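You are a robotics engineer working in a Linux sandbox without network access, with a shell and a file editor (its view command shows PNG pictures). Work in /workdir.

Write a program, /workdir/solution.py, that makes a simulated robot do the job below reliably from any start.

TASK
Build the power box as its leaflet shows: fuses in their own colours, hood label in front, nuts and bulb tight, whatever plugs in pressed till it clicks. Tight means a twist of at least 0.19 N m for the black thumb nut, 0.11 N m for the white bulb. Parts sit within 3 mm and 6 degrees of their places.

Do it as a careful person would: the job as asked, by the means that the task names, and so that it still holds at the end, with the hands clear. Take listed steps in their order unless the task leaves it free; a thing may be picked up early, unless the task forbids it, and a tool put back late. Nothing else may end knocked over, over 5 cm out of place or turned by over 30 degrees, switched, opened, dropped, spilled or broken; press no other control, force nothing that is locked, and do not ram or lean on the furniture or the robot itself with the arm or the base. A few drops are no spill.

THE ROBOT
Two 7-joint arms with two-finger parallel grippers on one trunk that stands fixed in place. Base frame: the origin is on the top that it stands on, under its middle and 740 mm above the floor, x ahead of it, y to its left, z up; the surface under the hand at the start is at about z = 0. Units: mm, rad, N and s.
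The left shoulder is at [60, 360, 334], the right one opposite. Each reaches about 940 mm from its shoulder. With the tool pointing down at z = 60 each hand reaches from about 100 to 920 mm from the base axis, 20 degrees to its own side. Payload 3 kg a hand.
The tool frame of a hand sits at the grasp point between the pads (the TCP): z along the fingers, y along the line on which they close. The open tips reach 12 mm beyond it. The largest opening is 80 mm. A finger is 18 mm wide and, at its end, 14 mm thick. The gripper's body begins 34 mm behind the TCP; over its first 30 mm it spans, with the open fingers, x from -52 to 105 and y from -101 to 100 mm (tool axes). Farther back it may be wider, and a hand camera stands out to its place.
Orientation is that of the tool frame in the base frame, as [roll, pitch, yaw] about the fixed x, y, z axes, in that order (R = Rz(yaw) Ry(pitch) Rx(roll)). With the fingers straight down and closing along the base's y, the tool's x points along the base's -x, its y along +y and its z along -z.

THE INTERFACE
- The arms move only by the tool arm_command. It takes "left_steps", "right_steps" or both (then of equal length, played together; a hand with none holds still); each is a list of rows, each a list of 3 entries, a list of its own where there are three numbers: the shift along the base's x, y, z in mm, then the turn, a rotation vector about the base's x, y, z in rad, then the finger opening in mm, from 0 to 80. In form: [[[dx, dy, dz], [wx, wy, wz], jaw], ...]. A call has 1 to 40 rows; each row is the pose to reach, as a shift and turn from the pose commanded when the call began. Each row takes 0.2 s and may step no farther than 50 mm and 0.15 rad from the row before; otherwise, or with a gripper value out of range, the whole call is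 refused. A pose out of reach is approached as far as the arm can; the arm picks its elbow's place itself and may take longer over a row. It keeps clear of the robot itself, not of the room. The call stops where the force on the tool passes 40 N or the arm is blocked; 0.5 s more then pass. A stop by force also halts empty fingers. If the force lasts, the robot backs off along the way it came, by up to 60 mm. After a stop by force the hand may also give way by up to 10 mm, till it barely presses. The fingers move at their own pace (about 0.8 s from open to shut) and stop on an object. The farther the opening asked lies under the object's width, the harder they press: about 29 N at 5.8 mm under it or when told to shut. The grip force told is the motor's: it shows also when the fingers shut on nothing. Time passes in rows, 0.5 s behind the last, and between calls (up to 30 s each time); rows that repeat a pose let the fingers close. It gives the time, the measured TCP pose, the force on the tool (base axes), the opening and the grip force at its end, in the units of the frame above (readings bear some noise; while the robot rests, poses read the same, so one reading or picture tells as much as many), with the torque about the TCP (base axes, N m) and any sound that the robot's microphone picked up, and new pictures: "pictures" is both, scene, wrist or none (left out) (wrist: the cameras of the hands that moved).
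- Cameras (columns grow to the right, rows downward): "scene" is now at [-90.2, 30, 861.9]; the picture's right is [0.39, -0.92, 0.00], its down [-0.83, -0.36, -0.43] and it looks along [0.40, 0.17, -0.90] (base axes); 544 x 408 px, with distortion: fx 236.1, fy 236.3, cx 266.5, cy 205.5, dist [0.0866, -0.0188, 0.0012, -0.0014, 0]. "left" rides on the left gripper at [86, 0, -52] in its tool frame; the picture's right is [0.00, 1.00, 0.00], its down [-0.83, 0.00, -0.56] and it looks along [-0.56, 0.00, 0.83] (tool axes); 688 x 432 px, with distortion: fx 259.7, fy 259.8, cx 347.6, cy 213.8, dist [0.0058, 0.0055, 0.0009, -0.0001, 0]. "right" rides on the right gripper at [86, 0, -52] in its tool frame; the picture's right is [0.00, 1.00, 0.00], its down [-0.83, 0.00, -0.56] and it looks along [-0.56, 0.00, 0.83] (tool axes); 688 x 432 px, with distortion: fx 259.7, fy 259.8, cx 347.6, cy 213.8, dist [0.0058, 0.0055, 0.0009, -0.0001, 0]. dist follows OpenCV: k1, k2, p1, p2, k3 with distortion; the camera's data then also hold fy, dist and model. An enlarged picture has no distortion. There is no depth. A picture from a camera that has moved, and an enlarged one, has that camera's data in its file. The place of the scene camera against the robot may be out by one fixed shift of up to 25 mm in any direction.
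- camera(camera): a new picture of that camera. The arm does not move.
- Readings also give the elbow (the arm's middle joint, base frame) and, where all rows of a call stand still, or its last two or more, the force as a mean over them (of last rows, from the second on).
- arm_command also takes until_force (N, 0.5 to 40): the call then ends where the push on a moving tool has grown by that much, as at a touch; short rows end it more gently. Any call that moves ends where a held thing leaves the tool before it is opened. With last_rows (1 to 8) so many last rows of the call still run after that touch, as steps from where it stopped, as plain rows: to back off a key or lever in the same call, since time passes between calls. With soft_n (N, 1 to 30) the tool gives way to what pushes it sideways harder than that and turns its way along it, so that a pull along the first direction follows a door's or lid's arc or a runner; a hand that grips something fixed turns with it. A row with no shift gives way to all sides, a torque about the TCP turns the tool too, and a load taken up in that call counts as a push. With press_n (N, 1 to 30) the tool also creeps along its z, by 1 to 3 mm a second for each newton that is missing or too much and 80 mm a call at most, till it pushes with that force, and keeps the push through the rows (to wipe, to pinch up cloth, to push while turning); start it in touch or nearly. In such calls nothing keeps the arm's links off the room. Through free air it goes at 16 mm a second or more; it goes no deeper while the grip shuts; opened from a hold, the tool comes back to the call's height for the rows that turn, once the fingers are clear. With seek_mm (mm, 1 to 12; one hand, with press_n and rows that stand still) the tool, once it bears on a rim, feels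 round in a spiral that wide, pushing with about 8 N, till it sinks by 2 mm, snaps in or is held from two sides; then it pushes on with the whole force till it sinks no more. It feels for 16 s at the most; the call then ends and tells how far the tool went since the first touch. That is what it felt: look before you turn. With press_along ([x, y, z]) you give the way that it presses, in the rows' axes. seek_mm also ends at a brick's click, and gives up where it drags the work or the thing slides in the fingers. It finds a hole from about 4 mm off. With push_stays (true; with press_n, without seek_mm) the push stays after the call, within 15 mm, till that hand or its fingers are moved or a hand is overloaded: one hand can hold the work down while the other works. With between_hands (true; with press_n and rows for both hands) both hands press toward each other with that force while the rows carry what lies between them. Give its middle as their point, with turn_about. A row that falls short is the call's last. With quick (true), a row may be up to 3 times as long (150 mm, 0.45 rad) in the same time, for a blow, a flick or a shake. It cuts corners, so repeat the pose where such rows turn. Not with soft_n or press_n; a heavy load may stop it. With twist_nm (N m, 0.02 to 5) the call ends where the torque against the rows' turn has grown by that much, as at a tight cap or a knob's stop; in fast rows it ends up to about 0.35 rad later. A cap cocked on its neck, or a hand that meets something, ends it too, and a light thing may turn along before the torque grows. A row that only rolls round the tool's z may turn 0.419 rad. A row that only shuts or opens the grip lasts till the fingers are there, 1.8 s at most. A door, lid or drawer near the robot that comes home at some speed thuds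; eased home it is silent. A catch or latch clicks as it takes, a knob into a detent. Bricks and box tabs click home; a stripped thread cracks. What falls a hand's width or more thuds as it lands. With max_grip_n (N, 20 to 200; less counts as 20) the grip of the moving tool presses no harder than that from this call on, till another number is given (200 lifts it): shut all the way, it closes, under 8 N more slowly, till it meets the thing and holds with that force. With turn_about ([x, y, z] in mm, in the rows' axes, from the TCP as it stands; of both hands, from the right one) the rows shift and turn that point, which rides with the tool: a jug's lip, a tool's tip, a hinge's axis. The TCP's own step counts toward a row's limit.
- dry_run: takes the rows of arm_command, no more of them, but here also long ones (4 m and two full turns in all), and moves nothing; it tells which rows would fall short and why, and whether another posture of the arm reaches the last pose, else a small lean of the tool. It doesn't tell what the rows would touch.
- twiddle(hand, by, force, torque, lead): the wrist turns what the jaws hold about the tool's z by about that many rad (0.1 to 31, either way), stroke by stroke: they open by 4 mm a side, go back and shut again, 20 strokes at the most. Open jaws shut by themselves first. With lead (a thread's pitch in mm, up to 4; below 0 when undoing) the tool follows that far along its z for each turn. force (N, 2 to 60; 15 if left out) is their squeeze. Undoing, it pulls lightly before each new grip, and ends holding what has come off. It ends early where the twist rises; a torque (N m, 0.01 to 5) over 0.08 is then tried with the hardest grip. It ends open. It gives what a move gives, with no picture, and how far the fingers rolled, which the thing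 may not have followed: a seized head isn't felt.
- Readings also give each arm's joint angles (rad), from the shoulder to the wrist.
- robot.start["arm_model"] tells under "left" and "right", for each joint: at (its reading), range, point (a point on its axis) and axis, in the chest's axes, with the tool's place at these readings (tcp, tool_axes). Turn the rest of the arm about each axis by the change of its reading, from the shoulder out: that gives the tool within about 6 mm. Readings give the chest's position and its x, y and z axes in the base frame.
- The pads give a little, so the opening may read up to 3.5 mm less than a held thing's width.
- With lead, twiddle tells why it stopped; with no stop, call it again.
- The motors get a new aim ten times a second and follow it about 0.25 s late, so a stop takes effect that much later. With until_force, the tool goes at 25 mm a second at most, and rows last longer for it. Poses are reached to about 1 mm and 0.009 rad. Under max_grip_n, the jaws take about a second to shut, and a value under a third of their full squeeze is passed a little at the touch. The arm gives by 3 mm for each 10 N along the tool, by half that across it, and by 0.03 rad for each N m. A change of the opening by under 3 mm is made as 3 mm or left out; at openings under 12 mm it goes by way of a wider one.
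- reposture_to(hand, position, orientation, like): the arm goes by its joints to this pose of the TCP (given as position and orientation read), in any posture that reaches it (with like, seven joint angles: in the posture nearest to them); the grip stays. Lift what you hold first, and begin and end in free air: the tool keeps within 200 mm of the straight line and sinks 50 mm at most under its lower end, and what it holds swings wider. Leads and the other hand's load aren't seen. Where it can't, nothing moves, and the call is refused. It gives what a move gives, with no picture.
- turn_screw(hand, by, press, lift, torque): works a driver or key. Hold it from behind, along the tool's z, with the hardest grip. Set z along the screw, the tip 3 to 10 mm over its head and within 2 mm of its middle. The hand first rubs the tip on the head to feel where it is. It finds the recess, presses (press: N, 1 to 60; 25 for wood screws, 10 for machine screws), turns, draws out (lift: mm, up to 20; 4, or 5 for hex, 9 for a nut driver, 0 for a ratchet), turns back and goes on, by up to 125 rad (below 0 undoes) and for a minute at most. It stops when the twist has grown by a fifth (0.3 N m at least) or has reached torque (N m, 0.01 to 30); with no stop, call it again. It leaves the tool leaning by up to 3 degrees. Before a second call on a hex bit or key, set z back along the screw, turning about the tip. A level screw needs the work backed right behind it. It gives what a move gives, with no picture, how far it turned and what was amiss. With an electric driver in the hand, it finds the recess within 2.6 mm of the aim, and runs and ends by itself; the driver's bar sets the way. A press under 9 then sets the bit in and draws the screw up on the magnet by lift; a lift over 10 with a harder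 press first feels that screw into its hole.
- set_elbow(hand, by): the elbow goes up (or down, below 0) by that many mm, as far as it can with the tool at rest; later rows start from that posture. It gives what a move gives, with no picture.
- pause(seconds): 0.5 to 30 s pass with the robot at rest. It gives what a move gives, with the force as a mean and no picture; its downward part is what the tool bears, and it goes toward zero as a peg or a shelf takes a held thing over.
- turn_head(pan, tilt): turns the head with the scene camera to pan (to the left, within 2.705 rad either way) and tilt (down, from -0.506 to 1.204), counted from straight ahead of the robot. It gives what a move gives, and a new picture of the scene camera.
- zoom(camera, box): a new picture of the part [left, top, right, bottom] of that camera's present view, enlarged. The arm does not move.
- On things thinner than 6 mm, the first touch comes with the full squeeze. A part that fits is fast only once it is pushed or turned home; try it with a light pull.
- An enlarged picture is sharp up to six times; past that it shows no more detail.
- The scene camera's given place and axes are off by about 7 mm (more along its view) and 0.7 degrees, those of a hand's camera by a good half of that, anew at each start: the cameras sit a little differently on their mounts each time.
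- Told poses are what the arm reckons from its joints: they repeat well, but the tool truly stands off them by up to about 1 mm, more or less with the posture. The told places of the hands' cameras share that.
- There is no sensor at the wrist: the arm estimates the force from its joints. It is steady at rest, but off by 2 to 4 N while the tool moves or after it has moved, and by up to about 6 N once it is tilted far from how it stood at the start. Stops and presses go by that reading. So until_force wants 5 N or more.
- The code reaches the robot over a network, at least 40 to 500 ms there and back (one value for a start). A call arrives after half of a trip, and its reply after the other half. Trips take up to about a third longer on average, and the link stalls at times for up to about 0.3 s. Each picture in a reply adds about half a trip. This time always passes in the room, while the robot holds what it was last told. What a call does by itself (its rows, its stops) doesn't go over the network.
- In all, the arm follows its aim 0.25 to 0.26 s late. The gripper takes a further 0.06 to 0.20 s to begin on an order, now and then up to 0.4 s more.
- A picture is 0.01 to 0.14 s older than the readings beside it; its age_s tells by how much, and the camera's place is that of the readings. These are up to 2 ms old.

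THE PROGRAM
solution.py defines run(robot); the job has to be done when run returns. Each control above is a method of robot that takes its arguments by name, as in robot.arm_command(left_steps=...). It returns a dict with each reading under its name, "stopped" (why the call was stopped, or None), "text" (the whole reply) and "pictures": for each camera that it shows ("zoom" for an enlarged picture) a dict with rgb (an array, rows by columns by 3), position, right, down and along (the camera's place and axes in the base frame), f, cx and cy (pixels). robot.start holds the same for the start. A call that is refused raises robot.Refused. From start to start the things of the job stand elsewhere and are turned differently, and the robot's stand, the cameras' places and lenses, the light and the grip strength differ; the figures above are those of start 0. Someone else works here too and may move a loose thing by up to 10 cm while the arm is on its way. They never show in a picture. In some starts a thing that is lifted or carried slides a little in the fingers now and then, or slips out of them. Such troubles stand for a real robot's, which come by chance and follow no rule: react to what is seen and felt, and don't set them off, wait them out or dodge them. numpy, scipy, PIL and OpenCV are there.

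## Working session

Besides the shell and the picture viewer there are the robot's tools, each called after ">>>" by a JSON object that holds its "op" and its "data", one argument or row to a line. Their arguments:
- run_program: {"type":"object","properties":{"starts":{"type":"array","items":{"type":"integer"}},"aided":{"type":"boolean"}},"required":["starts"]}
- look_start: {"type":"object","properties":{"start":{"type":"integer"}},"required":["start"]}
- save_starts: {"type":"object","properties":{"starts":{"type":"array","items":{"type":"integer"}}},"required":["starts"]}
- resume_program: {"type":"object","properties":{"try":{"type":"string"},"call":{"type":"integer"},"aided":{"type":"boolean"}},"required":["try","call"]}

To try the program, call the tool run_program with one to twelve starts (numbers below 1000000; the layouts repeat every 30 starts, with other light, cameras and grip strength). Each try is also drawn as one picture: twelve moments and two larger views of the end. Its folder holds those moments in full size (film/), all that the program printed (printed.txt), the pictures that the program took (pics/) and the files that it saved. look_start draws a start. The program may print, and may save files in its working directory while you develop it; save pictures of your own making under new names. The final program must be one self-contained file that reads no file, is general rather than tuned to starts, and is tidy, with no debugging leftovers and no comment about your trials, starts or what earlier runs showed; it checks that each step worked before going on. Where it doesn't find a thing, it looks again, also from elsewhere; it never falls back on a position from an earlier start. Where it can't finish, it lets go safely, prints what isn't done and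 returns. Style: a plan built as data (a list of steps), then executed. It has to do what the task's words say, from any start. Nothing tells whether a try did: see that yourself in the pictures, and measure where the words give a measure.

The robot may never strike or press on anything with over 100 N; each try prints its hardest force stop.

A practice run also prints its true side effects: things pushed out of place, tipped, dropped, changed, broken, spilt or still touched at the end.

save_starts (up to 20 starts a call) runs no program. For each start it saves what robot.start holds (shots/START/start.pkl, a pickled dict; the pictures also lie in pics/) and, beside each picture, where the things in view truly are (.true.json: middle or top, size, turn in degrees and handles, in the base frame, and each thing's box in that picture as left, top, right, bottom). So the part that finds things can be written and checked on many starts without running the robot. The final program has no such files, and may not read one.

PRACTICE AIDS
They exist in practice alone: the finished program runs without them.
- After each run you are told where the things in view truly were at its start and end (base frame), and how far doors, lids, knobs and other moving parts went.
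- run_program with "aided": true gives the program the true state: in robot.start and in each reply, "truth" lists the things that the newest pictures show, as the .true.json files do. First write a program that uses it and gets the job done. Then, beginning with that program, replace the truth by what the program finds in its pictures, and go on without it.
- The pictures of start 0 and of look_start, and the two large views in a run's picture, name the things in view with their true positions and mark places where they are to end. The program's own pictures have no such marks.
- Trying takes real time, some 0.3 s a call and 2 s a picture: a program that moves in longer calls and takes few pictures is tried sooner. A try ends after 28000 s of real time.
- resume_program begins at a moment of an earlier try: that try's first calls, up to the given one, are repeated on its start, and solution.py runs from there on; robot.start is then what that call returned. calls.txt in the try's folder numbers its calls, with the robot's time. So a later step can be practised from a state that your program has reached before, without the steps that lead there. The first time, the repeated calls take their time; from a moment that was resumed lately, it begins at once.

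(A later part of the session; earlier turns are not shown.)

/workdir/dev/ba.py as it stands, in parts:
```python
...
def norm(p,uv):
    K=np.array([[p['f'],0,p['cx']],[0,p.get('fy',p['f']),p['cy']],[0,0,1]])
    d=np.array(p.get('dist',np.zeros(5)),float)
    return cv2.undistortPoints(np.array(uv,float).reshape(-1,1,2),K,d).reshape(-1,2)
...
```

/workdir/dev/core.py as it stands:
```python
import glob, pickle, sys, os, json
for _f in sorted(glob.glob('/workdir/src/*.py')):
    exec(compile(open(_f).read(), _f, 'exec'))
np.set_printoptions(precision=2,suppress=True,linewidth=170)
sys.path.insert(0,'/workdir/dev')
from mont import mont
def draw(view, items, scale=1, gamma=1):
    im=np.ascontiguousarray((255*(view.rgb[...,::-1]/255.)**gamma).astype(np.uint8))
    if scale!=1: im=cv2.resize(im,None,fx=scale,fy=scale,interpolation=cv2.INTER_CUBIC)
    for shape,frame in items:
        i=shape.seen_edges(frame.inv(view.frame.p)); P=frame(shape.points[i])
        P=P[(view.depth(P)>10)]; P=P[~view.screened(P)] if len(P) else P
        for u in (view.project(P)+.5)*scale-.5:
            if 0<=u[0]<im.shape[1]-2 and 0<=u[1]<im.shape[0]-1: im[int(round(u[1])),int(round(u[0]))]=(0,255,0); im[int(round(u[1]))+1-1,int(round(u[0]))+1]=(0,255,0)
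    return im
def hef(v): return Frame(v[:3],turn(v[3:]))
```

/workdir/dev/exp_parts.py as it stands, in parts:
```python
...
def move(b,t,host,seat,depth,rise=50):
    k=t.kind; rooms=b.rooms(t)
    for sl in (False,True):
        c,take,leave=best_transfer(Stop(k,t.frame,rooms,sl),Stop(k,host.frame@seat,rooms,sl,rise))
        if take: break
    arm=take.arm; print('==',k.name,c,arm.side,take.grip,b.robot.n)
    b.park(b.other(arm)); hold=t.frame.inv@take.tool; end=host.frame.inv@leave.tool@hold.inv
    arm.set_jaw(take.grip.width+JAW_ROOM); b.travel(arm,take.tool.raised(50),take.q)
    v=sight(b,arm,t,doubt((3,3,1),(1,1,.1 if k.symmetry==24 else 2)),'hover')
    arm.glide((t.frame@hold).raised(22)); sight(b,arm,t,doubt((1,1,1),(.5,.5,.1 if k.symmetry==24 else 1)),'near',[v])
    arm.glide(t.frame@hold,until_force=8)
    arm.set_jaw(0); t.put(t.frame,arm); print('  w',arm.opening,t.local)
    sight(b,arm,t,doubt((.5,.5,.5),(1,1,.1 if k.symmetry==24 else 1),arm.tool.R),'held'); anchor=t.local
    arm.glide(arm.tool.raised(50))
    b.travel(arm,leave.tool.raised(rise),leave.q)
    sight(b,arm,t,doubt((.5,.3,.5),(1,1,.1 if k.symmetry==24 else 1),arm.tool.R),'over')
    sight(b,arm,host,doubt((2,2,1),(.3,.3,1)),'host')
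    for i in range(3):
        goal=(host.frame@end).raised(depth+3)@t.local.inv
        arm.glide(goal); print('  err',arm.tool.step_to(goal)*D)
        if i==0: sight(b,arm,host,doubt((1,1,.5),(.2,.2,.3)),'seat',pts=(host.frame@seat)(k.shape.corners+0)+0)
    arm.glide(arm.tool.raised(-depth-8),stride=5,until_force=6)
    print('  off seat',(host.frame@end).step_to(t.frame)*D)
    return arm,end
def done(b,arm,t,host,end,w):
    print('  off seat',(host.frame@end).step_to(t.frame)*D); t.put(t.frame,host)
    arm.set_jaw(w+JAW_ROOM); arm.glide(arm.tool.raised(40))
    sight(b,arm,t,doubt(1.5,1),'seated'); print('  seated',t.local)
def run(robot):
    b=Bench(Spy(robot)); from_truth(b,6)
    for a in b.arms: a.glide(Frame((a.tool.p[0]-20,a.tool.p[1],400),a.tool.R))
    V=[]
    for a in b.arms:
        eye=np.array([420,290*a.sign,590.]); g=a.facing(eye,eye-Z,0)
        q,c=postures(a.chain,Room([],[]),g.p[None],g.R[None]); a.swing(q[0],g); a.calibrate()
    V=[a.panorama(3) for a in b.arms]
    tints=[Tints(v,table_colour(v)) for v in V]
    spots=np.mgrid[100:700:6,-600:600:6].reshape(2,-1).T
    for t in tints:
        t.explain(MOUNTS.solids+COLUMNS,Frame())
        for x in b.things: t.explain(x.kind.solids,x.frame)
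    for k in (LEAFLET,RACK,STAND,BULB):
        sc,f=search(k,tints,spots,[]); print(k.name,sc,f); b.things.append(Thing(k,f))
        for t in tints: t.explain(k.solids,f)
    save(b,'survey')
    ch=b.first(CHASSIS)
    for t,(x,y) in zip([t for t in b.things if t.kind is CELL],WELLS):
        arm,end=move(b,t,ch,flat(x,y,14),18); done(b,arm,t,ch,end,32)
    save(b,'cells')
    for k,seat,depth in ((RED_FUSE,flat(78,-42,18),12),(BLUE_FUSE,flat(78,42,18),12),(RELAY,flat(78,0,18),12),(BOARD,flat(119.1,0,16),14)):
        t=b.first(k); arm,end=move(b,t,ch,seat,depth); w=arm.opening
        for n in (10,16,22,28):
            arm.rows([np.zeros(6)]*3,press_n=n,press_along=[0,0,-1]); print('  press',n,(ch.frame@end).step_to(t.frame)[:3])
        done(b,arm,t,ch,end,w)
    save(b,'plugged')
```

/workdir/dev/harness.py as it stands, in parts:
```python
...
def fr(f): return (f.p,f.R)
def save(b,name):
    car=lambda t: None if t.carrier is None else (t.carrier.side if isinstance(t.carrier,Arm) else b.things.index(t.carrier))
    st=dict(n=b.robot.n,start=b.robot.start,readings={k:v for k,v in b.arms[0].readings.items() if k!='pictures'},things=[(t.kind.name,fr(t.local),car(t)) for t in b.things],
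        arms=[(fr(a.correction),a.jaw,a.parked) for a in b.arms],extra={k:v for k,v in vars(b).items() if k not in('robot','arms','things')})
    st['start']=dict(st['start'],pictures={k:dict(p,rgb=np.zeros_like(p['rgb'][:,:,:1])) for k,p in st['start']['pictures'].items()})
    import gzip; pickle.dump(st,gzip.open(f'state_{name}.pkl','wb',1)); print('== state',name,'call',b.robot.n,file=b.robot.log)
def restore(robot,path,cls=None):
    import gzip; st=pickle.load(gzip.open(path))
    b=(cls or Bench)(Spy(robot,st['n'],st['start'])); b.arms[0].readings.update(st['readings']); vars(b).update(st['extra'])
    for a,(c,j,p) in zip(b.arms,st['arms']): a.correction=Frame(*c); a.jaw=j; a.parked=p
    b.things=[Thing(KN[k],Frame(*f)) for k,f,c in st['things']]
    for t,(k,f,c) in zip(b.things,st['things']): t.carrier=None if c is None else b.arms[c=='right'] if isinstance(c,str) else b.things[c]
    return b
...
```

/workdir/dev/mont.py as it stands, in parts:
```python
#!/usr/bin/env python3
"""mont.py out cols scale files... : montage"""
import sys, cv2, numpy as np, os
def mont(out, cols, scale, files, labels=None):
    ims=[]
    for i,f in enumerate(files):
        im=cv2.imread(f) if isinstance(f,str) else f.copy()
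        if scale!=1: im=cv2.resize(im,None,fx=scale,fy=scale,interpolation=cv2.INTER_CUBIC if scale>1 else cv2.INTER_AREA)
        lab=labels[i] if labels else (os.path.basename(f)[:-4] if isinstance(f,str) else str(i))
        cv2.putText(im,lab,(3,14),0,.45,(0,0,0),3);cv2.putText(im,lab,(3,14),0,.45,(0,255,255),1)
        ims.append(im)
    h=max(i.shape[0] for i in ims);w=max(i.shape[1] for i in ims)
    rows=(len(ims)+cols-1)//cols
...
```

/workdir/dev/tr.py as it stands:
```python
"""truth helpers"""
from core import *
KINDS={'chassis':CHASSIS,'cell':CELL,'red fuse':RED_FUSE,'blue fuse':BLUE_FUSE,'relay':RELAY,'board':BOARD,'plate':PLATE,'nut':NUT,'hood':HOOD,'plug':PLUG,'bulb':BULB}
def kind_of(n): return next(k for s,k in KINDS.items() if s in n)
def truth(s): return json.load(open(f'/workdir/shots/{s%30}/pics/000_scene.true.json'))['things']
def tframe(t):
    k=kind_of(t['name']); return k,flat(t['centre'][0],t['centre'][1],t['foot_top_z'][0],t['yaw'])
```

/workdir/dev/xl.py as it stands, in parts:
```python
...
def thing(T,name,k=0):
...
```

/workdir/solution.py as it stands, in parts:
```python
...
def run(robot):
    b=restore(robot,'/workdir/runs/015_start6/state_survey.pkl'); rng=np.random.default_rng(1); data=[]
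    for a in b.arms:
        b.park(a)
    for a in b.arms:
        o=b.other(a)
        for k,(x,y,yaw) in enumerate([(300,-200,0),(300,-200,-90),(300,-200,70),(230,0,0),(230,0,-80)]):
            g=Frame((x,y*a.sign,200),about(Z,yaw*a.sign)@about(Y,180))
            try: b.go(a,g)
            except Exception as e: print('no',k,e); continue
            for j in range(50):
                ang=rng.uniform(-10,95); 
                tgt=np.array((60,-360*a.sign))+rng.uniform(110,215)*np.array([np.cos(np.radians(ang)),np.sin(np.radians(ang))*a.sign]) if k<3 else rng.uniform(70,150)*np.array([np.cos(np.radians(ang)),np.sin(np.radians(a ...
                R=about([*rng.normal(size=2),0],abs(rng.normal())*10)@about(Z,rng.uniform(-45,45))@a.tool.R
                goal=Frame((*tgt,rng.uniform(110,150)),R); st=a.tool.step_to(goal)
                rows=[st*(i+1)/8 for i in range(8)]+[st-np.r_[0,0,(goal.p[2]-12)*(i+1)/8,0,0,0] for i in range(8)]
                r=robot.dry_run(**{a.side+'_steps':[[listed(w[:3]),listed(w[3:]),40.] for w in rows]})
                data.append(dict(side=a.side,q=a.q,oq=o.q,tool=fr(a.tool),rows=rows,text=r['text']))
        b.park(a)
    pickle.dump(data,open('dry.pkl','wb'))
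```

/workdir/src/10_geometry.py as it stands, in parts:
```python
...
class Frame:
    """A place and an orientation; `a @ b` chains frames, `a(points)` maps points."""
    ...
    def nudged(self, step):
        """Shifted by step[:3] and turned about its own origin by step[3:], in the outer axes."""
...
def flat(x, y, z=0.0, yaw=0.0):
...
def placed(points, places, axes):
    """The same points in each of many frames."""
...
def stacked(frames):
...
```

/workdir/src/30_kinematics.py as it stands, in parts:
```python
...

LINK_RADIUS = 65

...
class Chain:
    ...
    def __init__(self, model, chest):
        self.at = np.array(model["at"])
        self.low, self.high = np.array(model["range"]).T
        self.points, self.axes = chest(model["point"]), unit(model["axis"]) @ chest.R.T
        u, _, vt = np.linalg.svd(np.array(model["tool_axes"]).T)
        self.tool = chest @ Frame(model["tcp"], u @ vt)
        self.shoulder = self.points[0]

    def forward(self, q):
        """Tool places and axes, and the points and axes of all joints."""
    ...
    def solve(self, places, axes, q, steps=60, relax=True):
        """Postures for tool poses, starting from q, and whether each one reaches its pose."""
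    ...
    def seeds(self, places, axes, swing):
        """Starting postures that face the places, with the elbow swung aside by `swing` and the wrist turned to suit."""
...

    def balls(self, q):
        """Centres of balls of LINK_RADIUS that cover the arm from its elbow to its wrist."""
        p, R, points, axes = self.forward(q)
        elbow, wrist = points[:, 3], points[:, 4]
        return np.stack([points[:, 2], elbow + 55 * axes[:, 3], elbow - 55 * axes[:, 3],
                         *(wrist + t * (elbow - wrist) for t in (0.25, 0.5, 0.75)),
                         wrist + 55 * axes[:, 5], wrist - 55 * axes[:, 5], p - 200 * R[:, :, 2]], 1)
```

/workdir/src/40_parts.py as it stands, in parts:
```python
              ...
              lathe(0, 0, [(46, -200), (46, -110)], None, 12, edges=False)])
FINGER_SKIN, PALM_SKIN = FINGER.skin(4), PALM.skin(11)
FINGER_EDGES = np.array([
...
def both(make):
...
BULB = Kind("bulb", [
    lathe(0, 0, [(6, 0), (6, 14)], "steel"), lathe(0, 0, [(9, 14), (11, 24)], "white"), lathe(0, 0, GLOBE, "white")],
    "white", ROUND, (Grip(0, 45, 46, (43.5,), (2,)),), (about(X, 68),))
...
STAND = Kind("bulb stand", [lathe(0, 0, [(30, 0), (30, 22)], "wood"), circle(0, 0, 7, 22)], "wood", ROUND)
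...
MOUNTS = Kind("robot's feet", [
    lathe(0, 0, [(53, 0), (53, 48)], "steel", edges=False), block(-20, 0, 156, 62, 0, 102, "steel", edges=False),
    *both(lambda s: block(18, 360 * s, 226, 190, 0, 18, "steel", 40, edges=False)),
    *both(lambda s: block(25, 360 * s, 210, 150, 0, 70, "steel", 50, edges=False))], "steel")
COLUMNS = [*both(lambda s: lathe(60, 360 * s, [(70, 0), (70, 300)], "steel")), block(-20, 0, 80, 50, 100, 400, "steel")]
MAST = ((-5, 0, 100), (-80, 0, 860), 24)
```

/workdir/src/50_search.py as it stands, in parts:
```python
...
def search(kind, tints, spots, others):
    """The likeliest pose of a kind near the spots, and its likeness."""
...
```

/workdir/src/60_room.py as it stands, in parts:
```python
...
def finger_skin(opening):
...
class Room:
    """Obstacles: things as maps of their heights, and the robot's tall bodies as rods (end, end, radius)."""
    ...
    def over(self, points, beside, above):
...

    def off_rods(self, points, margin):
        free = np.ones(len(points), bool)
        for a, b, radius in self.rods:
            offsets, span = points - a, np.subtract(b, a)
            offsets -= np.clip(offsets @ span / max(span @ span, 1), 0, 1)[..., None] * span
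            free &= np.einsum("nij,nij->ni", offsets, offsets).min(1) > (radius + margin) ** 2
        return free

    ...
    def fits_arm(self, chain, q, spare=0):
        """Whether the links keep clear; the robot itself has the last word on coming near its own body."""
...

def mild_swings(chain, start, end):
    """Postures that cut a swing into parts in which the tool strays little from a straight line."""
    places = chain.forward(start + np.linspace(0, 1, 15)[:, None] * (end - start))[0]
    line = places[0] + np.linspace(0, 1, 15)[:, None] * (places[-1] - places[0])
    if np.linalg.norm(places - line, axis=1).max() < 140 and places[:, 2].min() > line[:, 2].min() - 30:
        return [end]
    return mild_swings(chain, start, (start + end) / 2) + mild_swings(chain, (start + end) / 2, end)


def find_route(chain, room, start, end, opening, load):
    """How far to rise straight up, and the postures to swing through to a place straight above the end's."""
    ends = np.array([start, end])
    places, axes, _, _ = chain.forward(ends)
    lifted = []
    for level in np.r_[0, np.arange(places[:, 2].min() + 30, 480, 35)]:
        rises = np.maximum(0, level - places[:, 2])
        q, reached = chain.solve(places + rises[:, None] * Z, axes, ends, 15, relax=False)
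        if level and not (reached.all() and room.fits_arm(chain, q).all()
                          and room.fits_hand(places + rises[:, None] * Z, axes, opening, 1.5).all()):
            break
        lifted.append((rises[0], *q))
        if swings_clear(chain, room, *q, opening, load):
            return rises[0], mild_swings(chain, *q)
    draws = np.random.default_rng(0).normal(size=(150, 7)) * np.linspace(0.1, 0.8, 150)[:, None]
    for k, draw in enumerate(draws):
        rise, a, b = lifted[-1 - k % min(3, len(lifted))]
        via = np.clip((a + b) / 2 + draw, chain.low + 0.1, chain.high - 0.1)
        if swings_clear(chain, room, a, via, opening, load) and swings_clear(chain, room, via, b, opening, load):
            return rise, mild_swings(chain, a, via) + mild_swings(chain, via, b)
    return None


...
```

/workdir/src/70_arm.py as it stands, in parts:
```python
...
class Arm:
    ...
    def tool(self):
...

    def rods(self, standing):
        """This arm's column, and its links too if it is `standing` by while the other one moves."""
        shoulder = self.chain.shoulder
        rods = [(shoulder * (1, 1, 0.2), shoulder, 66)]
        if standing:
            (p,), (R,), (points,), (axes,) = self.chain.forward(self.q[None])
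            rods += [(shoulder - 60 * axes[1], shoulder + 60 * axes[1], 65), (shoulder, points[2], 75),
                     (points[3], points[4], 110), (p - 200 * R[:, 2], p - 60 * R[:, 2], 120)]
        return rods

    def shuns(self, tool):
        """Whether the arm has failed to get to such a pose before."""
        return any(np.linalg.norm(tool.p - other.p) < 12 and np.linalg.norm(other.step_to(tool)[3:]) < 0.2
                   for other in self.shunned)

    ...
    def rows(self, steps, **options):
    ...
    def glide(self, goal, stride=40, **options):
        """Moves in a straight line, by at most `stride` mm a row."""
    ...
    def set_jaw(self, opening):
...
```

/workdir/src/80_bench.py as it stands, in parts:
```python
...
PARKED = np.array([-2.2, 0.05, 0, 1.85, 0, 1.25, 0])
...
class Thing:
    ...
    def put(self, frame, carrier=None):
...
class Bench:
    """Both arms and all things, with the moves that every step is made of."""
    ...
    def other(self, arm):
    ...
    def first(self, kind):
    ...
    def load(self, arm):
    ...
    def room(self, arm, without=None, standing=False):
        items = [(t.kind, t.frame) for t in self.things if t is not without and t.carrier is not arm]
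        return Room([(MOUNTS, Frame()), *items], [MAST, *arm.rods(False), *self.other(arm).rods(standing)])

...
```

```bash
cd /workdir/dev; cat > selfc3.py <<'EOF'
from harness import *
import re, collections
from scipy.optimize import least_squares
class R: Refused=Exception; start=None
b=restore(R,'/workdir/runs/015_start6/state_survey.pkl'); A={a.side:a for a in b.arms}
if not os.path.exists('selfc3.pkl'):
  S=pickle.load(open('selfc.pkl','rb'))
  for d in pickle.load(open('/workdir/runs/018_start6/dry.pkl','rb')):
    m=re.search(r'\(row (\d+): (.*?); short by ([\d.]+) mm',d['text']); a=A[d['side']]; t=Frame(*d['tool']); rows=[np.zeros(6)]+d['rows']
    if m: k=int(m[1]); dd=rows[k]-rows[k-1]; rows=rows[:k]+[rows[k]-dd*min(1,float(m[3])/np.linalg.norm(dd[:3]))]
    q=d['q'][None]
    for w in rows[1:]: q,ok=a.chain.solve(*stacked([t.nudged(w)]),q,6,relax=False)
    S.append(dict(side=d['side'],why=m[2] if m else 'free',q=q[0],oq=d['oq'],tool=fr(t.nudged(rows[-1])),ok=ok[0]))
  pickle.dump(S,open('selfc3.pkl','wb'))
S=[s for s in pickle.load(open('selfc3.pkl','rb')) if s['ok'] and ('meet' in s['why'] or s['why']=='free')]
print(collections.Counter(s['why'] for s in S))
N=len(S); FK=lambda side,q:[v[0] for v in A[side].chain.forward(q[None])]
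me=[np.array(v) for v in zip(*[FK(s['side'],s['q']) for s in S])]; ot=[np.array(v) for v in zip(*[FK('left' if s['side']=='right' else 'right',s['oq']) for s in S])]
sg=np.array([A[s['side']].sign for s in S])[:,None]; free=np.array([s['why']=='free' for s in S])
P0=dict(py=75,pz=-62,pr=30,cx=92,cz=-67,cr=25,br=22,l7=45,w5=50,fb=42,fr=13,col=74,sh=75,shl=72,b0=90,b0z=100,b0x=55,b1=105,b1x=-20,m0=-5,m1=-180,mr=32,bar=50,barx=25,cyl=68)
def model(p):
    T=lambda pts:placed(np.array(pts,float),me[0],me[1]); W=me[2][:,4]; fa=-me[3][:,4]*sg; side=-me[3][:,5]*sg; st=lambda *v:np.stack(v,1)
    balls={'palm':(T([(0,y*p['py'],z) for y in(-1,-.5,0,.5,1) for z in(p['pz'],p['pz']-22)]),p['pr']),'cam':(T([(p['cx'],0,p['cz']),(60,0,-85)]),p['cr']),'box':(T([(-40,0,-65)]),p['br']),
      'l7':(T([(0,0,z) for z in(-140,-175,-210,-250)]),p['l7']),'fin':(T([(0,28,0),(0,-28,0),(0,39,-28),(0,-39,-28)]),p['fr']),'l6':(st(W),48),'w5':(st(W+78*side,W+78*side-55*fa),p['w5']),'fb':(st(W-120*fa+62*side,W-190*fa+25*side),p['fb'])}
    c=lambda x,z,y=360:np.c_[np.full(N,x),-y*sg[:,0],np.full(N,z)]; O=ot[2][:,0]
    rods={'col':(c(60,140),O,p['col']),'sh':(O-p['shl']*ot[3][:,1],O+p['shl']*ot[3][:,1],p['sh']),'b0':(c(p['b0x'],0),c(p['b0x'],p['b0z']),p['b0']),'b1':(c(p['b1x'],20),c(p['b1x']+40,20),p['b1']),
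      'mast':(c(p['m0'],100,0),c(p['m1'],860,0),p['mr']),'bar':(c(-60,75,0),c(p['barx'],75,0),p['bar']),'cyl':(c(0,0,0),c(0,20,0),p['cyl'])}
    out={}
    for m,(B,r) in balls.items():
        for o,(a,e,rr) in rods.items():
            d=B-a[:,None]; s=(e-a)[:,None]; d=d-np.clip((d*s).sum(-1)/(s*s).sum(-1),0,1)[...,None]*s; out[m,o]=np.linalg.norm(d,axis=2).min(1)-r-rr
    return out
x0=np.array(list(P0.values()),float)
def f(x):
    d=np.min(list(model(dict(zip(P0,x))).values()),0); return np.r_[np.where(free,np.minimum(d,0),np.where(d>0,1.5*d,d)),(x-x0)*.4]
r=least_squares(f,x0,loss='soft_l1',f_scale=4,diff_step=1e-3); p=dict(zip(P0,r.x)); print({k:round(v) for k,v in p.items()})
out=model(p); K=list(out); V=np.array(list(out.values())); res=collections.defaultdict(list)
for i in range(N): res['free' if free[i] else K[V[:,i].argmin()]].append(V[:,i].min())
for k in res: print(k,len(res[k]),np.round(np.percentile(res[k],[0,10,50,90,100])))
EOF
python selfc3.py
```

```text
Counter({"the arm would meet the robot's body": 313, 'the arm would meet the other arm': 286, 'free': 100})
{'py': 78, 'pz': -58, 'pr': 24, 'cx': 88, 'cz': -58, 'cr': 17, 'br': 18, 'l7': 48, 'w5': 43, 'fb': 43, 'fr': 12, 'col': 71, 'sh': 73, 'shl': 81, 'b0': 112, 'b0z': 104, 'b0x': 58, 'b1': 105, 'b1x': -20, 'm0': 12, 'm1': -149, 'mr': 12, 'bar': 36, 'barx': 3, 'cyl': 60}
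('palm', 'sh') 22 [-6. -5. -2.  6.  8.]
('l7', 'sh') 85 [-8. -5. -0.  4. 11.]
('cam', 'col') 64 [-27. -17.  -3.   6.  12.]
('palm', 'b0') 72 [-15.  -8.  -3.   6.   9.]
('cam', 'b0') 47 [-17. -10.   1.   5.   8.]
('cam', 'sh') 2 [-5. -4. -3. -1. -1.]
('palm', 'col') 59 [-11.  -7.  -1.   7.  15.]
('box', 'col') 7 [-12.  -9.  -1.   4.   5.]
('fin', 'b0') 7 [-10.  -9.   2.   6.   7.]
('w5', 'sh') 6 [-12. -12. -10.  15.  15.]
('w5', 'mast') 49 [-39. -12.  -1.   7.  10.]
('cam', 'mast') 46 [-5. -4.  0.  2.  6.]
('fb', 'mast') 10 [-7. -5. -1.  5. 15.]
('l7', 'mast') 4 [-13. -11.  -5.  -1.  -0.]
('palm', 'mast') 62 [-8. -5. -2.  2.  6.]
('fin', 'cyl') 6 [-9. -7. -3.  2.  3.]
free 100 [-28.  -4.   9.  30.  49.]
('palm', 'bar') 10 [-7. -6.  1.  7.  8.]
('box', 'mast') 5 [-2. -2.  1.  6.  7.]
('box', 'b0') 12 [-13. -11.  -7.   6.  11.]
('fin', 'mast') 1 [-2. -2. -2. -2. -2.]
('fin', 'bar') 1 [-1. -1. -1. -1. -1.]
('cam', 'bar') 10 [-9. -7. -3. -1. -0.]
('palm', 'cyl') 6 [-5. -2.  1.  3.  4.]
('box', 'bar') 5 [-3. -1.  6. 30. 34.]
('cam', 'cyl') 1 [-3. -3. -3. -3. -3.]
```

```bash
cd /workdir/dev; python - <<'EOF'
import pickle,re,collections
D=pickle.load(open('/workdir/runs/018_start6/dry.pkl','rb'))+pickle.load(open('/workdir/runs/017_start6/dry.pkl','rb'))
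c=collections.Counter(re.sub(r'-?[\d.]+(, -?[\d.]+)*','N',d['text']).replace('left','X').replace('right','X') for d in D)
for k,v in c.most_common(): print(v,k)
print([d['text'] for d in D if 'lean' in d['text']][:2])
EOF
```

```text
250 X hand would fall short: row N (row N: the arm would meet the other arm; short by N mm and N rad; no clear posture reaches the last pose from here)
235 X hand would fall short: row N (row N: the arm would meet the robot's body; short by N mm and N rad; no clear posture reaches the last pose from here; it does with the tool turned by [N] rad about the base axes)
162 X hand would fall short: row N (row N: the arm would meet the robot's body; short by N mm and N rad; no clear posture reaches the last pose from here)
106 every row is in reach
72 X hand would fall short: row N (row N: joint N at its end (N is at the shoulder); short by N mm and N rad; no clear posture reaches the last pose from here)
36 X hand would fall short: row N (row N: the arm would meet the other arm; short by N mm and N rad; no clear posture reaches the last pose from here; it does with the tool turned by [N] rad about the base axes)
25 X hand would fall short: row N (row N: the arm would meet the robot's body; short by N mm and N rad; another posture of the arm reaches the last pose)
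22 X hand would fall short: row N (row N: joint N at its end (N is at the shoulder); short by N mm and N rad; no clear posture reaches the last pose from here; it does with the tool turned by [N] rad about the base axes)
22 X hand would fall short: row N (row N: joint N at its end (N is at the shoulder); short by N mm and N rad; another posture of the arm reaches the last pose)
2 X hand would fall short: row N (row N: the arm would meet the other arm; short by N mm and N rad; another posture of the arm reaches the last pose)
[]
```

```bash
cd /workdir; python - <<'EOF'
p='src/30_kinematics.py'; s=open(p).read()
a=s.index('    def balls(self, q):')
s=s[:a]+'''    def balls(self, q):
        """Centres of the balls of LINK_RADII that cover the arm from its elbow to its wrist."""
        _, _, points, axes = self.forward(q)
        elbow, wrist, ahead, aside = points[:, 3], points[:, 4], self.hand * axes[:, 4], self.hand * axes[:, 5]
        return np.stack([points[:, 2], elbow + 55 * axes[:, 3], elbow - 55 * axes[:, 3], wrist - 280 * ahead,
                         *(wrist - back * ahead + out * aside for back, out in ((190, 25), (120, 62), (55, 78), (0, 78))),
                         wrist], 1)
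'''
s=s.replace('LINK_RADIUS = 65','LINK_RADII = np.array([56, 56, 56, 56, 45, 43, 43, 43, 48])')
s=s.replace('''        self.shoulder = self.points[0]
''','''        self.shoulder, self.hand = self.points[0], np.sign(self.axes[0, 2])
''')
open(p,'w').write(s)

p='src/40_parts.py'; s=open(p).read()
s=s.replace('''FINGER_SKIN, PALM_SKIN''','''HAND_BALLS = np.array([*((0, y, z, 24) for y in (-78, -39, 0, 39, 78) for z in (-58, -80)), (88, 0, -58, 19),
                       (60, 0, -85, 17), (-40, 0, -65, 18), *((0, 0, z, 48) for z in (-140, -195, -250)),
                       (0, 25, 0, 12), (0, -25, 0, 12), (0, 36, -28, 12), (0, -36, -28, 12)])
FINGER_SKIN, PALM_SKIN''')
s=s.replace('''MAST = ((-5, 0, 100), (-80, 0, 860), 24)''','''
# The robot's fixed bodies as rods (end, end, radius), with the berth that it gives them.
TRUNK = [((0, 0, 100), (-165, 0, 860), 24), ((-60, 0, 75), (10, 0, 75), 38), ((0, 0, 0), (0, 0, 20), 62),
         *both(lambda s: ((58, 360 * s, 0), (58, 360 * s, 104), 112)),
         *both(lambda s: ((60, 360 * s, 140), (60, 360 * s, 334), 73))]''')
open(p,'w').write(s)

p='src/60_room.py'; s=open(p).read()
a=s.index('    def off_rods'); e=s.index('def mild_swings')
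s=s[:a]+'''    def berth(self, points, radii=0):
        """For each set of balls, how far it stays from the rods."""
        gap = np.full(len(points), np.inf)
        for a, b, radius in self.rods:
            offsets, span = points - a, np.subtract(b, a)
            along = offsets @ span
            share = np.clip(along / (span @ span), 0, 1)
            squares = np.einsum("nij,nij->ni", offsets, offsets) + share * (share * (span @ span) - 2 * along)
            gap = np.minimum(gap, (np.sqrt(np.abs(squares)) - radii).min(1) - radius)
        return gap

    def hand_berth(self, places, axes):
        return self.berth(placed(HAND_BALLS[:, :3], places, axes), HAND_BALLS[:, 3])

    def arm_berth(self, chain, q):
        """How far the links stay from the rods; minus infinity where they come near a thing."""
        balls = chain.balls(q)
        return np.where(self.over(balls, 62, 62), self.berth(balls[:, 3:], LINK_RADII[3:]), -np.inf)

    def fits_hand(self, places, axes, opening, margin, drop=1.5):
        """Whether the fingers keep `margin` aside and `drop` above everything, and the palm somewhat more."""
        free = self.over(placed(finger_skin(opening), places, axes), margin, drop)
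        free[free] = self.over(placed(PALM_SKIN, places[free], axes[free]), margin + 2, max(drop, margin + 2))
        return free

    def crowding(self, places, axes, opening):
        """A cost for each pose of the hand: nothing with ample room, infinite where it would touch."""
        cost, tight = np.full(len(places), np.inf), tightness(self.hand_berth(places, axes))
        left = np.flatnonzero(np.isfinite(tight))
        for margin, price in ((1.5, 3.0), (4, 1.0), (9, 0.3), (16, 0.0)):
            left = left[self.fits_hand(places[left], axes[left], opening, margin)]
            cost[left] = price
        return cost + tight


def tightness(berth):
    """The cost of coming this near the robot's own body; near the limit the robot has the last word."""
    return np.interp(berth, (-14, 0, 10, 30), (10, 4, 1, 0), left=np.inf)


def postures(chain, room, places, axes, rise=0.0):
    """The least awkward clear posture for each tool pose, from which the tool can also rise, and its cost."""
    best, cost = np.zeros((len(places), 7)), np.full(len(places), np.inf)
    for swings in ((0,), (1, -1), (1.9, -1.9)):
        todo = np.flatnonzero((cost > 0.8) & (np.linalg.norm(places - chain.shoulder, axis=1) < 960))
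        if len(todo) == 0:
            break
        index = np.tile(todo, len(swings))
        q = np.vstack([chain.seeds(places[todo], axes[todo], swing) for swing in swings])
        q, good = chain.solve(places[index], axes[index], q, 45)
        berth = room.arm_berth(chain, q)
        good &= chain.margin(q) > 0.08
        if rise and good.any():
            raised = places[index[good]] + rise * Z, axes[index[good]]
            above, reached = chain.solve(*raised, q[good], 12, relax=False)
            berth[good] = np.minimum.reduce([berth[good], room.arm_berth(chain, above), room.hand_berth(*raised) + 6])
            good[good] = reached & (chain.margin(above) > 0.05)
        for i, posture, strain in zip(index[good], q[good], (chain.strain(q)[0] + tightness(berth))[good]):
            if strain < cost[i]:
                best[i], cost[i] = posture, strain
    return best, cost


def swings_clear(chain, room, start, end, opening, load):
    """Whether the arm, with the points of its load, can go straight by its joints between two postures."""
    q = start + np.linspace(0, 1, 5 + int(np.abs(end - start).max() / 0.035))[:, None] * (end - start)
    places, axes, _, _ = chain.forward(q)
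    cargo = placed(load, places, axes)
    berth = np.minimum.reduce([room.arm_berth(chain, q), room.hand_berth(places, axes), room.berth(cargo) + 10])
    gone = np.abs(q - start).max(1), np.abs(q - end).max(1)
    if (berth < np.minimum.reduce([np.full(len(q), 20), berth[0] - 2 + 30 * gone[0], berth[-1] - 2 + 30 * gone[1]])).any():
        return False
    return berth.min() > -20 and all(
        room.fits_hand(places[some], axes[some], opening, margin, margin).all() and room.over(cargo[some], margin, margin).all()
        for some, margin in ((slice(None), 4), (np.minimum(*gone) > 0.12, 16)))


'''+s[e:]
s=s.replace('''        if level and not (reached.all() and room.fits_arm(chain, q).all()
                          and room.fits_hand(places + rises[:, None] * Z, axes, opening, 1.5).all()):
            break
''','''        berth = np.minimum(room.arm_berth(chain, q), room.hand_berth(places + rises[:, None] * Z, axes))
        if level and not (reached & (berth > np.minimum(lowest_berth - 2, 12))).all():
            break
        lowest_berth = lowest_berth if level else berth
''')
s=s.replace('''    lifted = []
''','''    lifted, lowest_berth = [], None
''')
open(p,'w').write(s)

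p='src/70_arm.py'; s=open(p).read()
a=s.index('    def rods(self'); e=s.index('    def shuns')
s=s[:a]+'''    def rods(self, q):
        """This arm in a posture, as rods for the other one to keep off."""
        (p,), (R,), (points,), (axes,) = self.chain.forward(q[None])
        return [(points[0] - 81 * axes[1], points[0] + 81 * axes[1], 73), (points[0], points[2], 75),
                (points[3], points[4], 130), (p - 220 * R[:, 2], p - 60 * R[:, 2], 135)]

'''+s[e:]
open(p,'w').write(s)
p='src/80_bench.py'; s=open(p).read()
s=s.replace('''        return Room([(MOUNTS, Frame()), *items], [MAST, *arm.rods(False), *self.other(arm).rods(standing)])''',
'''        other = self.other(arm)
        return Room([(MOUNTS, Frame()), *items], [*TRUNK, *other.rods(other.q if standing else PARKED)])''')
open(p,'w').write(s)
s=open('dev/exp_parts.py').read()
a=s.index("    b=Bench(Spy"); e=s.index("    ch=b.first")
s=s[:a]+"    b=restore(robot,'/workdir/runs/015_start6/state_survey.pkl')\n    b.first(BULB).put(flat(342,-287,6)); b.first(STAND).put(flat(342,-287))\n"+s[e:]
open('solution.py','w').write(s)
EOF
```

```text
(no output)
```

>>> {"op": "resume_program", "data": {
  "try": "runs/015_start6",
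  "call": 32
}}

```text
start 6: the program crashed; ended at 138 s after 82 calls; force stops 0; side effects: none; picture: runs/019_start6/film.png
truly, at the start (base frame, mm): power box chassis middle [312.0, 78.0, 51.0], turned -92.0 degrees; large blue cell middle [166.0, 91.0, 34.0], turned 48.0 degrees; large blue cell middle [136.0, -80.0, 34.0], turned 129.0 degrees; large blue cell middle [109.0, -218.0, 34.0], turned 75.0 degrees; large blue cell middle [49.0, -115.0, 34.0], turned 56.0 degrees; large blue cell middle [517.0, -337.0, 34.0], turned -159.0 degrees; large blue cell middle [283.0, -196.0, 34.0], turned 116.0 degrees; contact plate middle [460.0, 248.0, 9.0], turned -89.0 degrees; red fuse middle [469.0, -6.0, 25.0], turned -93.0 degrees; blue fuse middle [465.0, -66.0, 25.0], turned -93.0 degrees; yellow relay middle [551.0, -159.0, 20.0], turned -132.0 degrees; charger board middle [459.0, -174.0, 34.0], turned -93.0 degrees; black thumb nut middle [434.0, 107.0, 8.0], turned -42.0 degrees; black thumb nut middle [454.0, 56.0, 8.0], turned -81.0 degrees; orange hood middle [273.0, 470.0, 68.0], turned -86.0 degrees; red isolator plug middle [456.0, -225.0, 27.0], turned -93.0 degrees
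truly, at the end (base frame, mm): power box chassis middle [312.0, 78.0, 51.0], turned -92.0 degrees; large blue cell middle [288.0, 158.0, 48.0], turned 28.0 degrees; large blue cell middle [134.0, -78.0, 34.0], turned 125.0 degrees; large blue cell middle [109.0, -218.0, 34.0], turned 75.0 degrees; large blue cell middle [49.0, -115.0, 34.0], turned 56.0 degrees; large blue cell middle [517.0, -337.0, 34.0], turned -159.0 degrees; large blue cell middle [283.0, -196.0, 34.0], turned 116.0 degrees; contact plate middle [460.0, 248.0, 9.0], turned -89.0 degrees; red fuse middle [469.0, -6.0, 25.0], turned -93.0 degrees; blue fuse middle [465.0, -66.0, 25.0], turned -93.0 degrees; yellow relay middle [551.0, -159.0, 20.0], turned -132.0 degrees; charger board middle [459.0, -174.0, 34.0], turned -93.0 degrees; black thumb nut middle [434.0, 107.0, 8.0], turned -42.0 degrees; black thumb nut middle [454.0, 56.0, 8.0], turned -81.0 degrees; orange hood middle [273.0, 470.0, 68.0], turned -86.0 degrees; red isolator plug middle [456.0, -225.0, 27.0], turned -93.0 degrees
.4   0.5   0. ]
== cell 1.7475236740495146 left Grip(across=0, width=32, height=61, slanted=(56, 45, 33), depths=(0, 4)) 57
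  hover sup 0.70 [ 1.94 -0.03 -0.27  0.11 -0.31  0.  ]
  near sup 0.68 [-0.14 -0.06  0.16  0.    0.05  0.  ]
  w 31.2 [-0.8 -0.2 61.1] [ -14.6    0.2 -179.8]
  held sup 0.67 [ 0.42 -0.11  0.11  0.07  0.33  0.  ]
  over sup 0.10 [-0.37  0.29 -0.94 -0.79 -1.37  0.  ]
  host sup 0.69 [-0.25  1.42 -0.63  0.4  -0.14  0.6 ]
  err [ 0.55  0.73 -0.2   0.38  0.    0.03]
  seat sup 0.80 [ 0.26 -0.2   0.59 -0.01 -0.12  0.04]
  err [-0.31 -0.64  0.14 -0.03 -0.22  0.07]
  err [ 0.29  0.16 -0.26 -0.23  0.1  -0.21]
  off seat [ 0.01  0.29 -4.54  0.23 -0.1   0.21]
  off seat [ 0.01  0.29 -4.54  0.23 -0.1   0.21]
  seated sup 0.15 [-0.78  0.24 -1.   -0.6   0.07  0.02]
  seated [-80.5  25.2   8.5] [-104.8    0.1    0.3]
== cell 10.546520150892539 left Grip(across=0, width=32, height=61, slanted=(56, 45, 33), depths=(0, 4)) 88
  hover sup 0.68 [ 2.07 -0.68 -0.28  0.13 -0.37  0.  ]
  near sup 0.65 [-0.05  0.02 -0.06 -0.1  -0.08  0.  ]
  w 0.0 [ -2.3   1.7 109. ] [ 30.3  -0.1 179.3]
  held sup 0.69 [-0.15  0.08 -0.13  0.11  0.08  0.  ]
  over sup 0.13 [-0.02  0.01  0.01 -0.07  0.06  0.  ]
  host sup 0.67 [ 0.22 -0.09  0.42 -0.11 -0.02 -0.01]
  err [ 0.95 -0.6   0.33  0.19  0.07 -0.24]
  seat sup 0.77 [-0.14 -0.   -0.35 -0.06 -0.18  0.02]
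  err [-0.39  0.13 -0.35 -0.27  0.07  0.12]
  err [-0.39  0.13 -0.35 -0.27  0.07  0.12]
  off seat [ 0.12  0.19 -5.46  0.27 -0.07 -0.12]
  off seat [ 0.12  0.19 -5.46  0.27 -0.07 -0.12]
  seated sup 0.19 [ 1.21  1.96 -1.71 -0.51 -1.94 -0.02]
  seated [-42.2 -24.8   6.8] [149.9  -0.8  -1.8]
== cell 13.746024388778004 left Grip(across=0, width=32, height=61, slanted=(56, 45, 33), depths=(0, 4)) 113
Traceback (most recent call last):
  File "solution.py", line 40, in run
    arm,end=move(b,t,ch,flat(x,y,14),18); done(b,arm,t,ch,end,32)
            ~~~~^^^^^^^^^^^^^^^^^^^^^^^^
  File "solution.py", line 14, in move
    arm.set_jaw(take.grip.width+JAW_ROOM); b.travel(arm,take.tool.raised(50),take.q)
                                           ~~~~~~~~^^^^^^^^^^^^^^^^^^^^^^^^^^^^^^^^^
  File "/workdir/src/80_bench.py", line 62, in travel
    raise Setback("there is no clear way")
core.Setback: there is no clear way
```

```bash
cd /workdir/runs/019_start6; cut -c1-230 log.txt | grep -v zoom | sed -n '17,50p'; rm -f ../../dev/v/a.png; python ../../dev/mont.py ../../dev/v/a.png 4 .5 s06*.png s07[0-5]*.png
```

```text
55 arm_co r 1x(0.0 0.0 0.0 r0.0 j38) -> t 59.0 [289.5, 159.0, 75.1] F [-0.9, -1.1, -0.3] Tz 0.01 w 38.4 0.1  
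56 arm_co r 1x(0.0 0.0 40.0 r0.0 j38) -> t 60.1 [289.5, 158.4, 114.9] F [-1.4, -0.5, 0.2] Tz -0.08 w 38.4 0.2  
58 repost r  -> t 63.7 [616.4, -182.2, 179.5] F [-2.0, 0.2, -0.2] Tz -0.26 w 38.4 0.0  
59 repost r  -> t 66.2 [569.7, -659.2, 248.7] F [-0.8, -0.3, -2.4] Tz -0.3 w 38.4 0.1  
60 repost r  -> t 68.7 [178.6, -936.2, 319.5] F [-1.4, -1.2, -0.5] Tz -0.03 w 38.4 0.0  
61 repost r  -> t 70.9 [-279.3, -823.7, 392.2] F [0.0, 0.5, 1.5] Tz -0.16 w 38.4 0.0  
62 arm_co r 1x(1.1 -0.7 -0.6 r0.1 j38) -> t 71.9 [-276.8, -825.4, 391.2] F [-0.5, 0.8, 0.2] Tz -0.18 w 38.4 0.1  
63 arm_co l 1x(0.0 0.0 0.0 r0.0 j38) -> t 73.4 [-278.2, 824.4, 391.6] F [2.7, 0.2, -0.3] Tz 0.01 w 37.9 0.0  
64 repost l  -> t 76.7 [207.3, 905.9, 310.5] F [1.3, -0.9, -0.3] Tz 0.1 w 37.9 0.0  
65 repost l  -> t 79.8 [554.9, 574.3, 234.7] F [0.9, 1.5, -0.3] Tz 0.1 w 37.9 0.2  
66 repost l  -> t 82.1 [498.3, 123.7, 167.3] F [1.2, 0.3, 1.8] Tz -0.01 w 37.9 0.1  
67 repost l  -> t 85.3 [136.8, -79.6, 111.2] F [0.9, -0.3, -0.5] Tz 0.01 w 37.9 0.1  
68 arm_co l 1x(-0.8 -0.4 -0.2 r0.1 j38) -> t 87.0 [135.8, -80.0, 111.1] F [0.8, -0.5, -0.2] Tz 0.08 w 37.9 0.0  
70 arm_co l 1x(1.8 -0.1 -28.4 r0.3 j38) -> t 88.6 [137.1, -80.8, 82.3] F [1.1, -1.4, 0.4] Tz 0.05 w 37.9 0.1  
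72 arm_co l 1x(0.4 0.6 -21.4 r0.3 j38) until_force=8 -> t 90.9 [137.1, -79.4, 61.0] F [2.8, -0.6, 0.8] Tz 0.14 w 37.9 0.1  
73 arm_co l 1x(0.0 0.0 0.0 r0.0 j0) -> t 92.1 [137.1, -79.4, 61.0] F [2.4, -0.6, 0.8] Tz 0.14 w 31.2 33.9  
75 arm_co l 2x(0.0 0.0 50.0 r0.0 j0) -> t 93.9 [137.4, -79.8, 111.3] F [2.2, 0.5, 0.2] Tz 0.0 w 0.0 26.7 ['stopped in row 2 (left hand): the held thing left the tool; the commanded pose is now the measured one'] ['stopped in row 2
76 arm_co l 2x(0.0 0.0 65.0 r0.0 j0) -> t 95.2 [137.0, -79.6, 176.8] F [0.7, 0.1, 2.1] Tz -0.07 w 0.0 26.7  
77 repost l  -> t 97.2 [342.2, 157.0, 177.0] F [0.7, 0.4, 0.7] Tz 0.01 w 0.0 26.6  
78 arm_co l 2x(0.1 -0.3 -52.1 r0.2 j0) -> t 98.4 [342.6, 156.6, 124.3] F [1.0, -0.7, 0.7] Tz -0.05 w 0.0 26.7  
81 arm_co l 1x(-1.3 0.3 -27.5 r1.7 j0) -> t 100.6 [340.8, 156.2, 97.0] F [2.5, 1.0, 0.6] Tz 0.09 w 0.0 26.7  
83 arm_co l 1x(0.6 0.6 0.4 r0.4 j0) -> t 102.2 [341.7, 157.4, 97.3] F [1.8, 0.3, 0.9] Tz 0.1 w 0.0 26.6  
84 arm_co l 1x(-0.3 -0.6 0.1 r0.2 j0) -> t 103.2 [341.1, 156.6, 97.7] F [1.8, 0.6, -0.1] Tz -0.11 w 0.0 26.8  
85 arm_co l 6x(0.0 0.0 -26.0 r0.0 j0) until_force=6 -> t 105.2 [341.3, 156.8, 71.9] F [0.9, 1.2, 1.1] Tz -0.14 w 0.0 26.3  
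86 arm_co l 1x(0.0 0.0 0.0 r0.0 j38) -> t 106.7 [341.2, 156.8, 71.9] F [0.8, 1.4, 1.0] Tz -0.14 w 37.9 0.0  
87 arm_co l 1x(0.0 0.0 40.0 r0.0 j38) -> t 107.7 [340.5, 157.4, 111.8] F [2.3, 0.6, 0.0] Tz 0.01 w 37.9 0.0  
89 arm_co l 1x(0.0 0.0 0.0 r0.0 j38) -> t 109.7 [340.6, 157.1, 111.9] F [2.3, 0.4, 0.1] Tz 0.02 w 37.9 0.0  
90 arm_co l 1x(0.0 0.0 29.0 r0.0 j38) -> t 110.8 [341.3, 156.4, 140.3] F [1.8, -0.5, -0.4] Tz 0.01 w 37.9 0.1  
91 repost l  -> t 113.3 [108.8, -218.5, 141.5] F [1.6, 0.6, 1.5] Tz 0.09 w 37.9 0.1  
92 arm_co l 1x(0.2 0.5 -30.5 r0.3 j38) -> t 114.3 [108.9, -217.7, 110.6] F [2.5, -0.4, 0.9] Tz 0.05 w 37.9 0.1  
94 arm_co l 1x(1.8 -1.1 -27.9 r0.7 j38) -> t 115.9 [109.1, -217.4, 108.7] F [2.7, -0.2, 1.2] Tz -0.03 w 37.9 0.2 ["left hand out of reach, approached as far as the arm can: row 1 (row 1: the arm would meet the robot's body; short 
96 arm_co l 2x(1.4 -1.3 -48.0 r0.7 j38) until_force=8 -> t 117.5 [109.1, -217.4, 108.8] F [2.4, -0.1, 1.1] Tz -0.04 w 37.9 0.1 ["left hand out of reach, approached as far as the arm can: row 1 (row 1: the arm would meet the robot'
97 arm_co l 1x(0.0 0.0 0.0 r0.0 j0) -> t 118.9 [109.1, -217.4, 108.7] F [2.8, -0.2, 1.0] Tz -0.03 w 0.0 27.0  
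99 arm_co l 2x(0.0 0.0 50.0 r0.0 j0) -> t 120.6 [109.4, -217.4, 158.4] F [2.3, 0.5, 0.5] Tz 0.01 w 0.0 26.9  
```

View /workdir/dev/v/a.png

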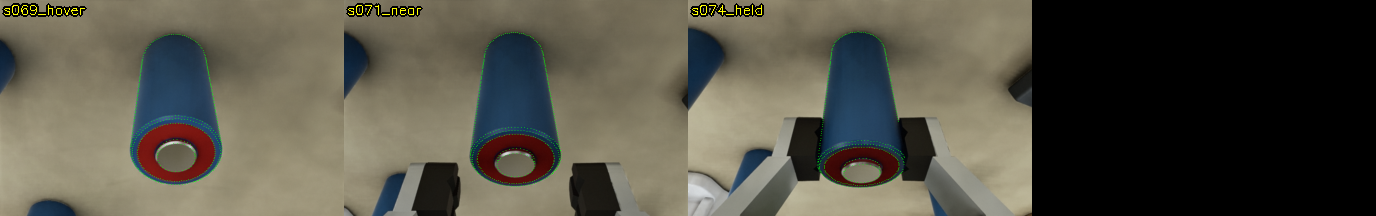

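```bash
cd /workdir; python - <<'EOF'
s=open('solution.py').read()
a=s.index("    for t,(x,y) in zip"); e=s.index("    for k,seat,depth")
s=s[:a]+s[e:]
s=s.replace("    arm.glide(arm.tool.raised(50))\n    b.travel","    arm.glide(arm.tool.raised(50))\n    if arm.opening<3: print('slipped'); t.put(f0); return move(b,t,host,seat,depth,rise)\n    b.travel")
s=s.replace("    arm.set_jaw(0); t.put","    f0=t.frame; arm.set_jaw(0); t.put")
s=s.replace("        done(b,arm,t,ch,end,w)\n","        done(b,arm,t,ch,end,w); save(b,k.name.replace(' ','_'))\n")
open('solution.py','w').write(s)
EOF
```

```text
(no output)
```

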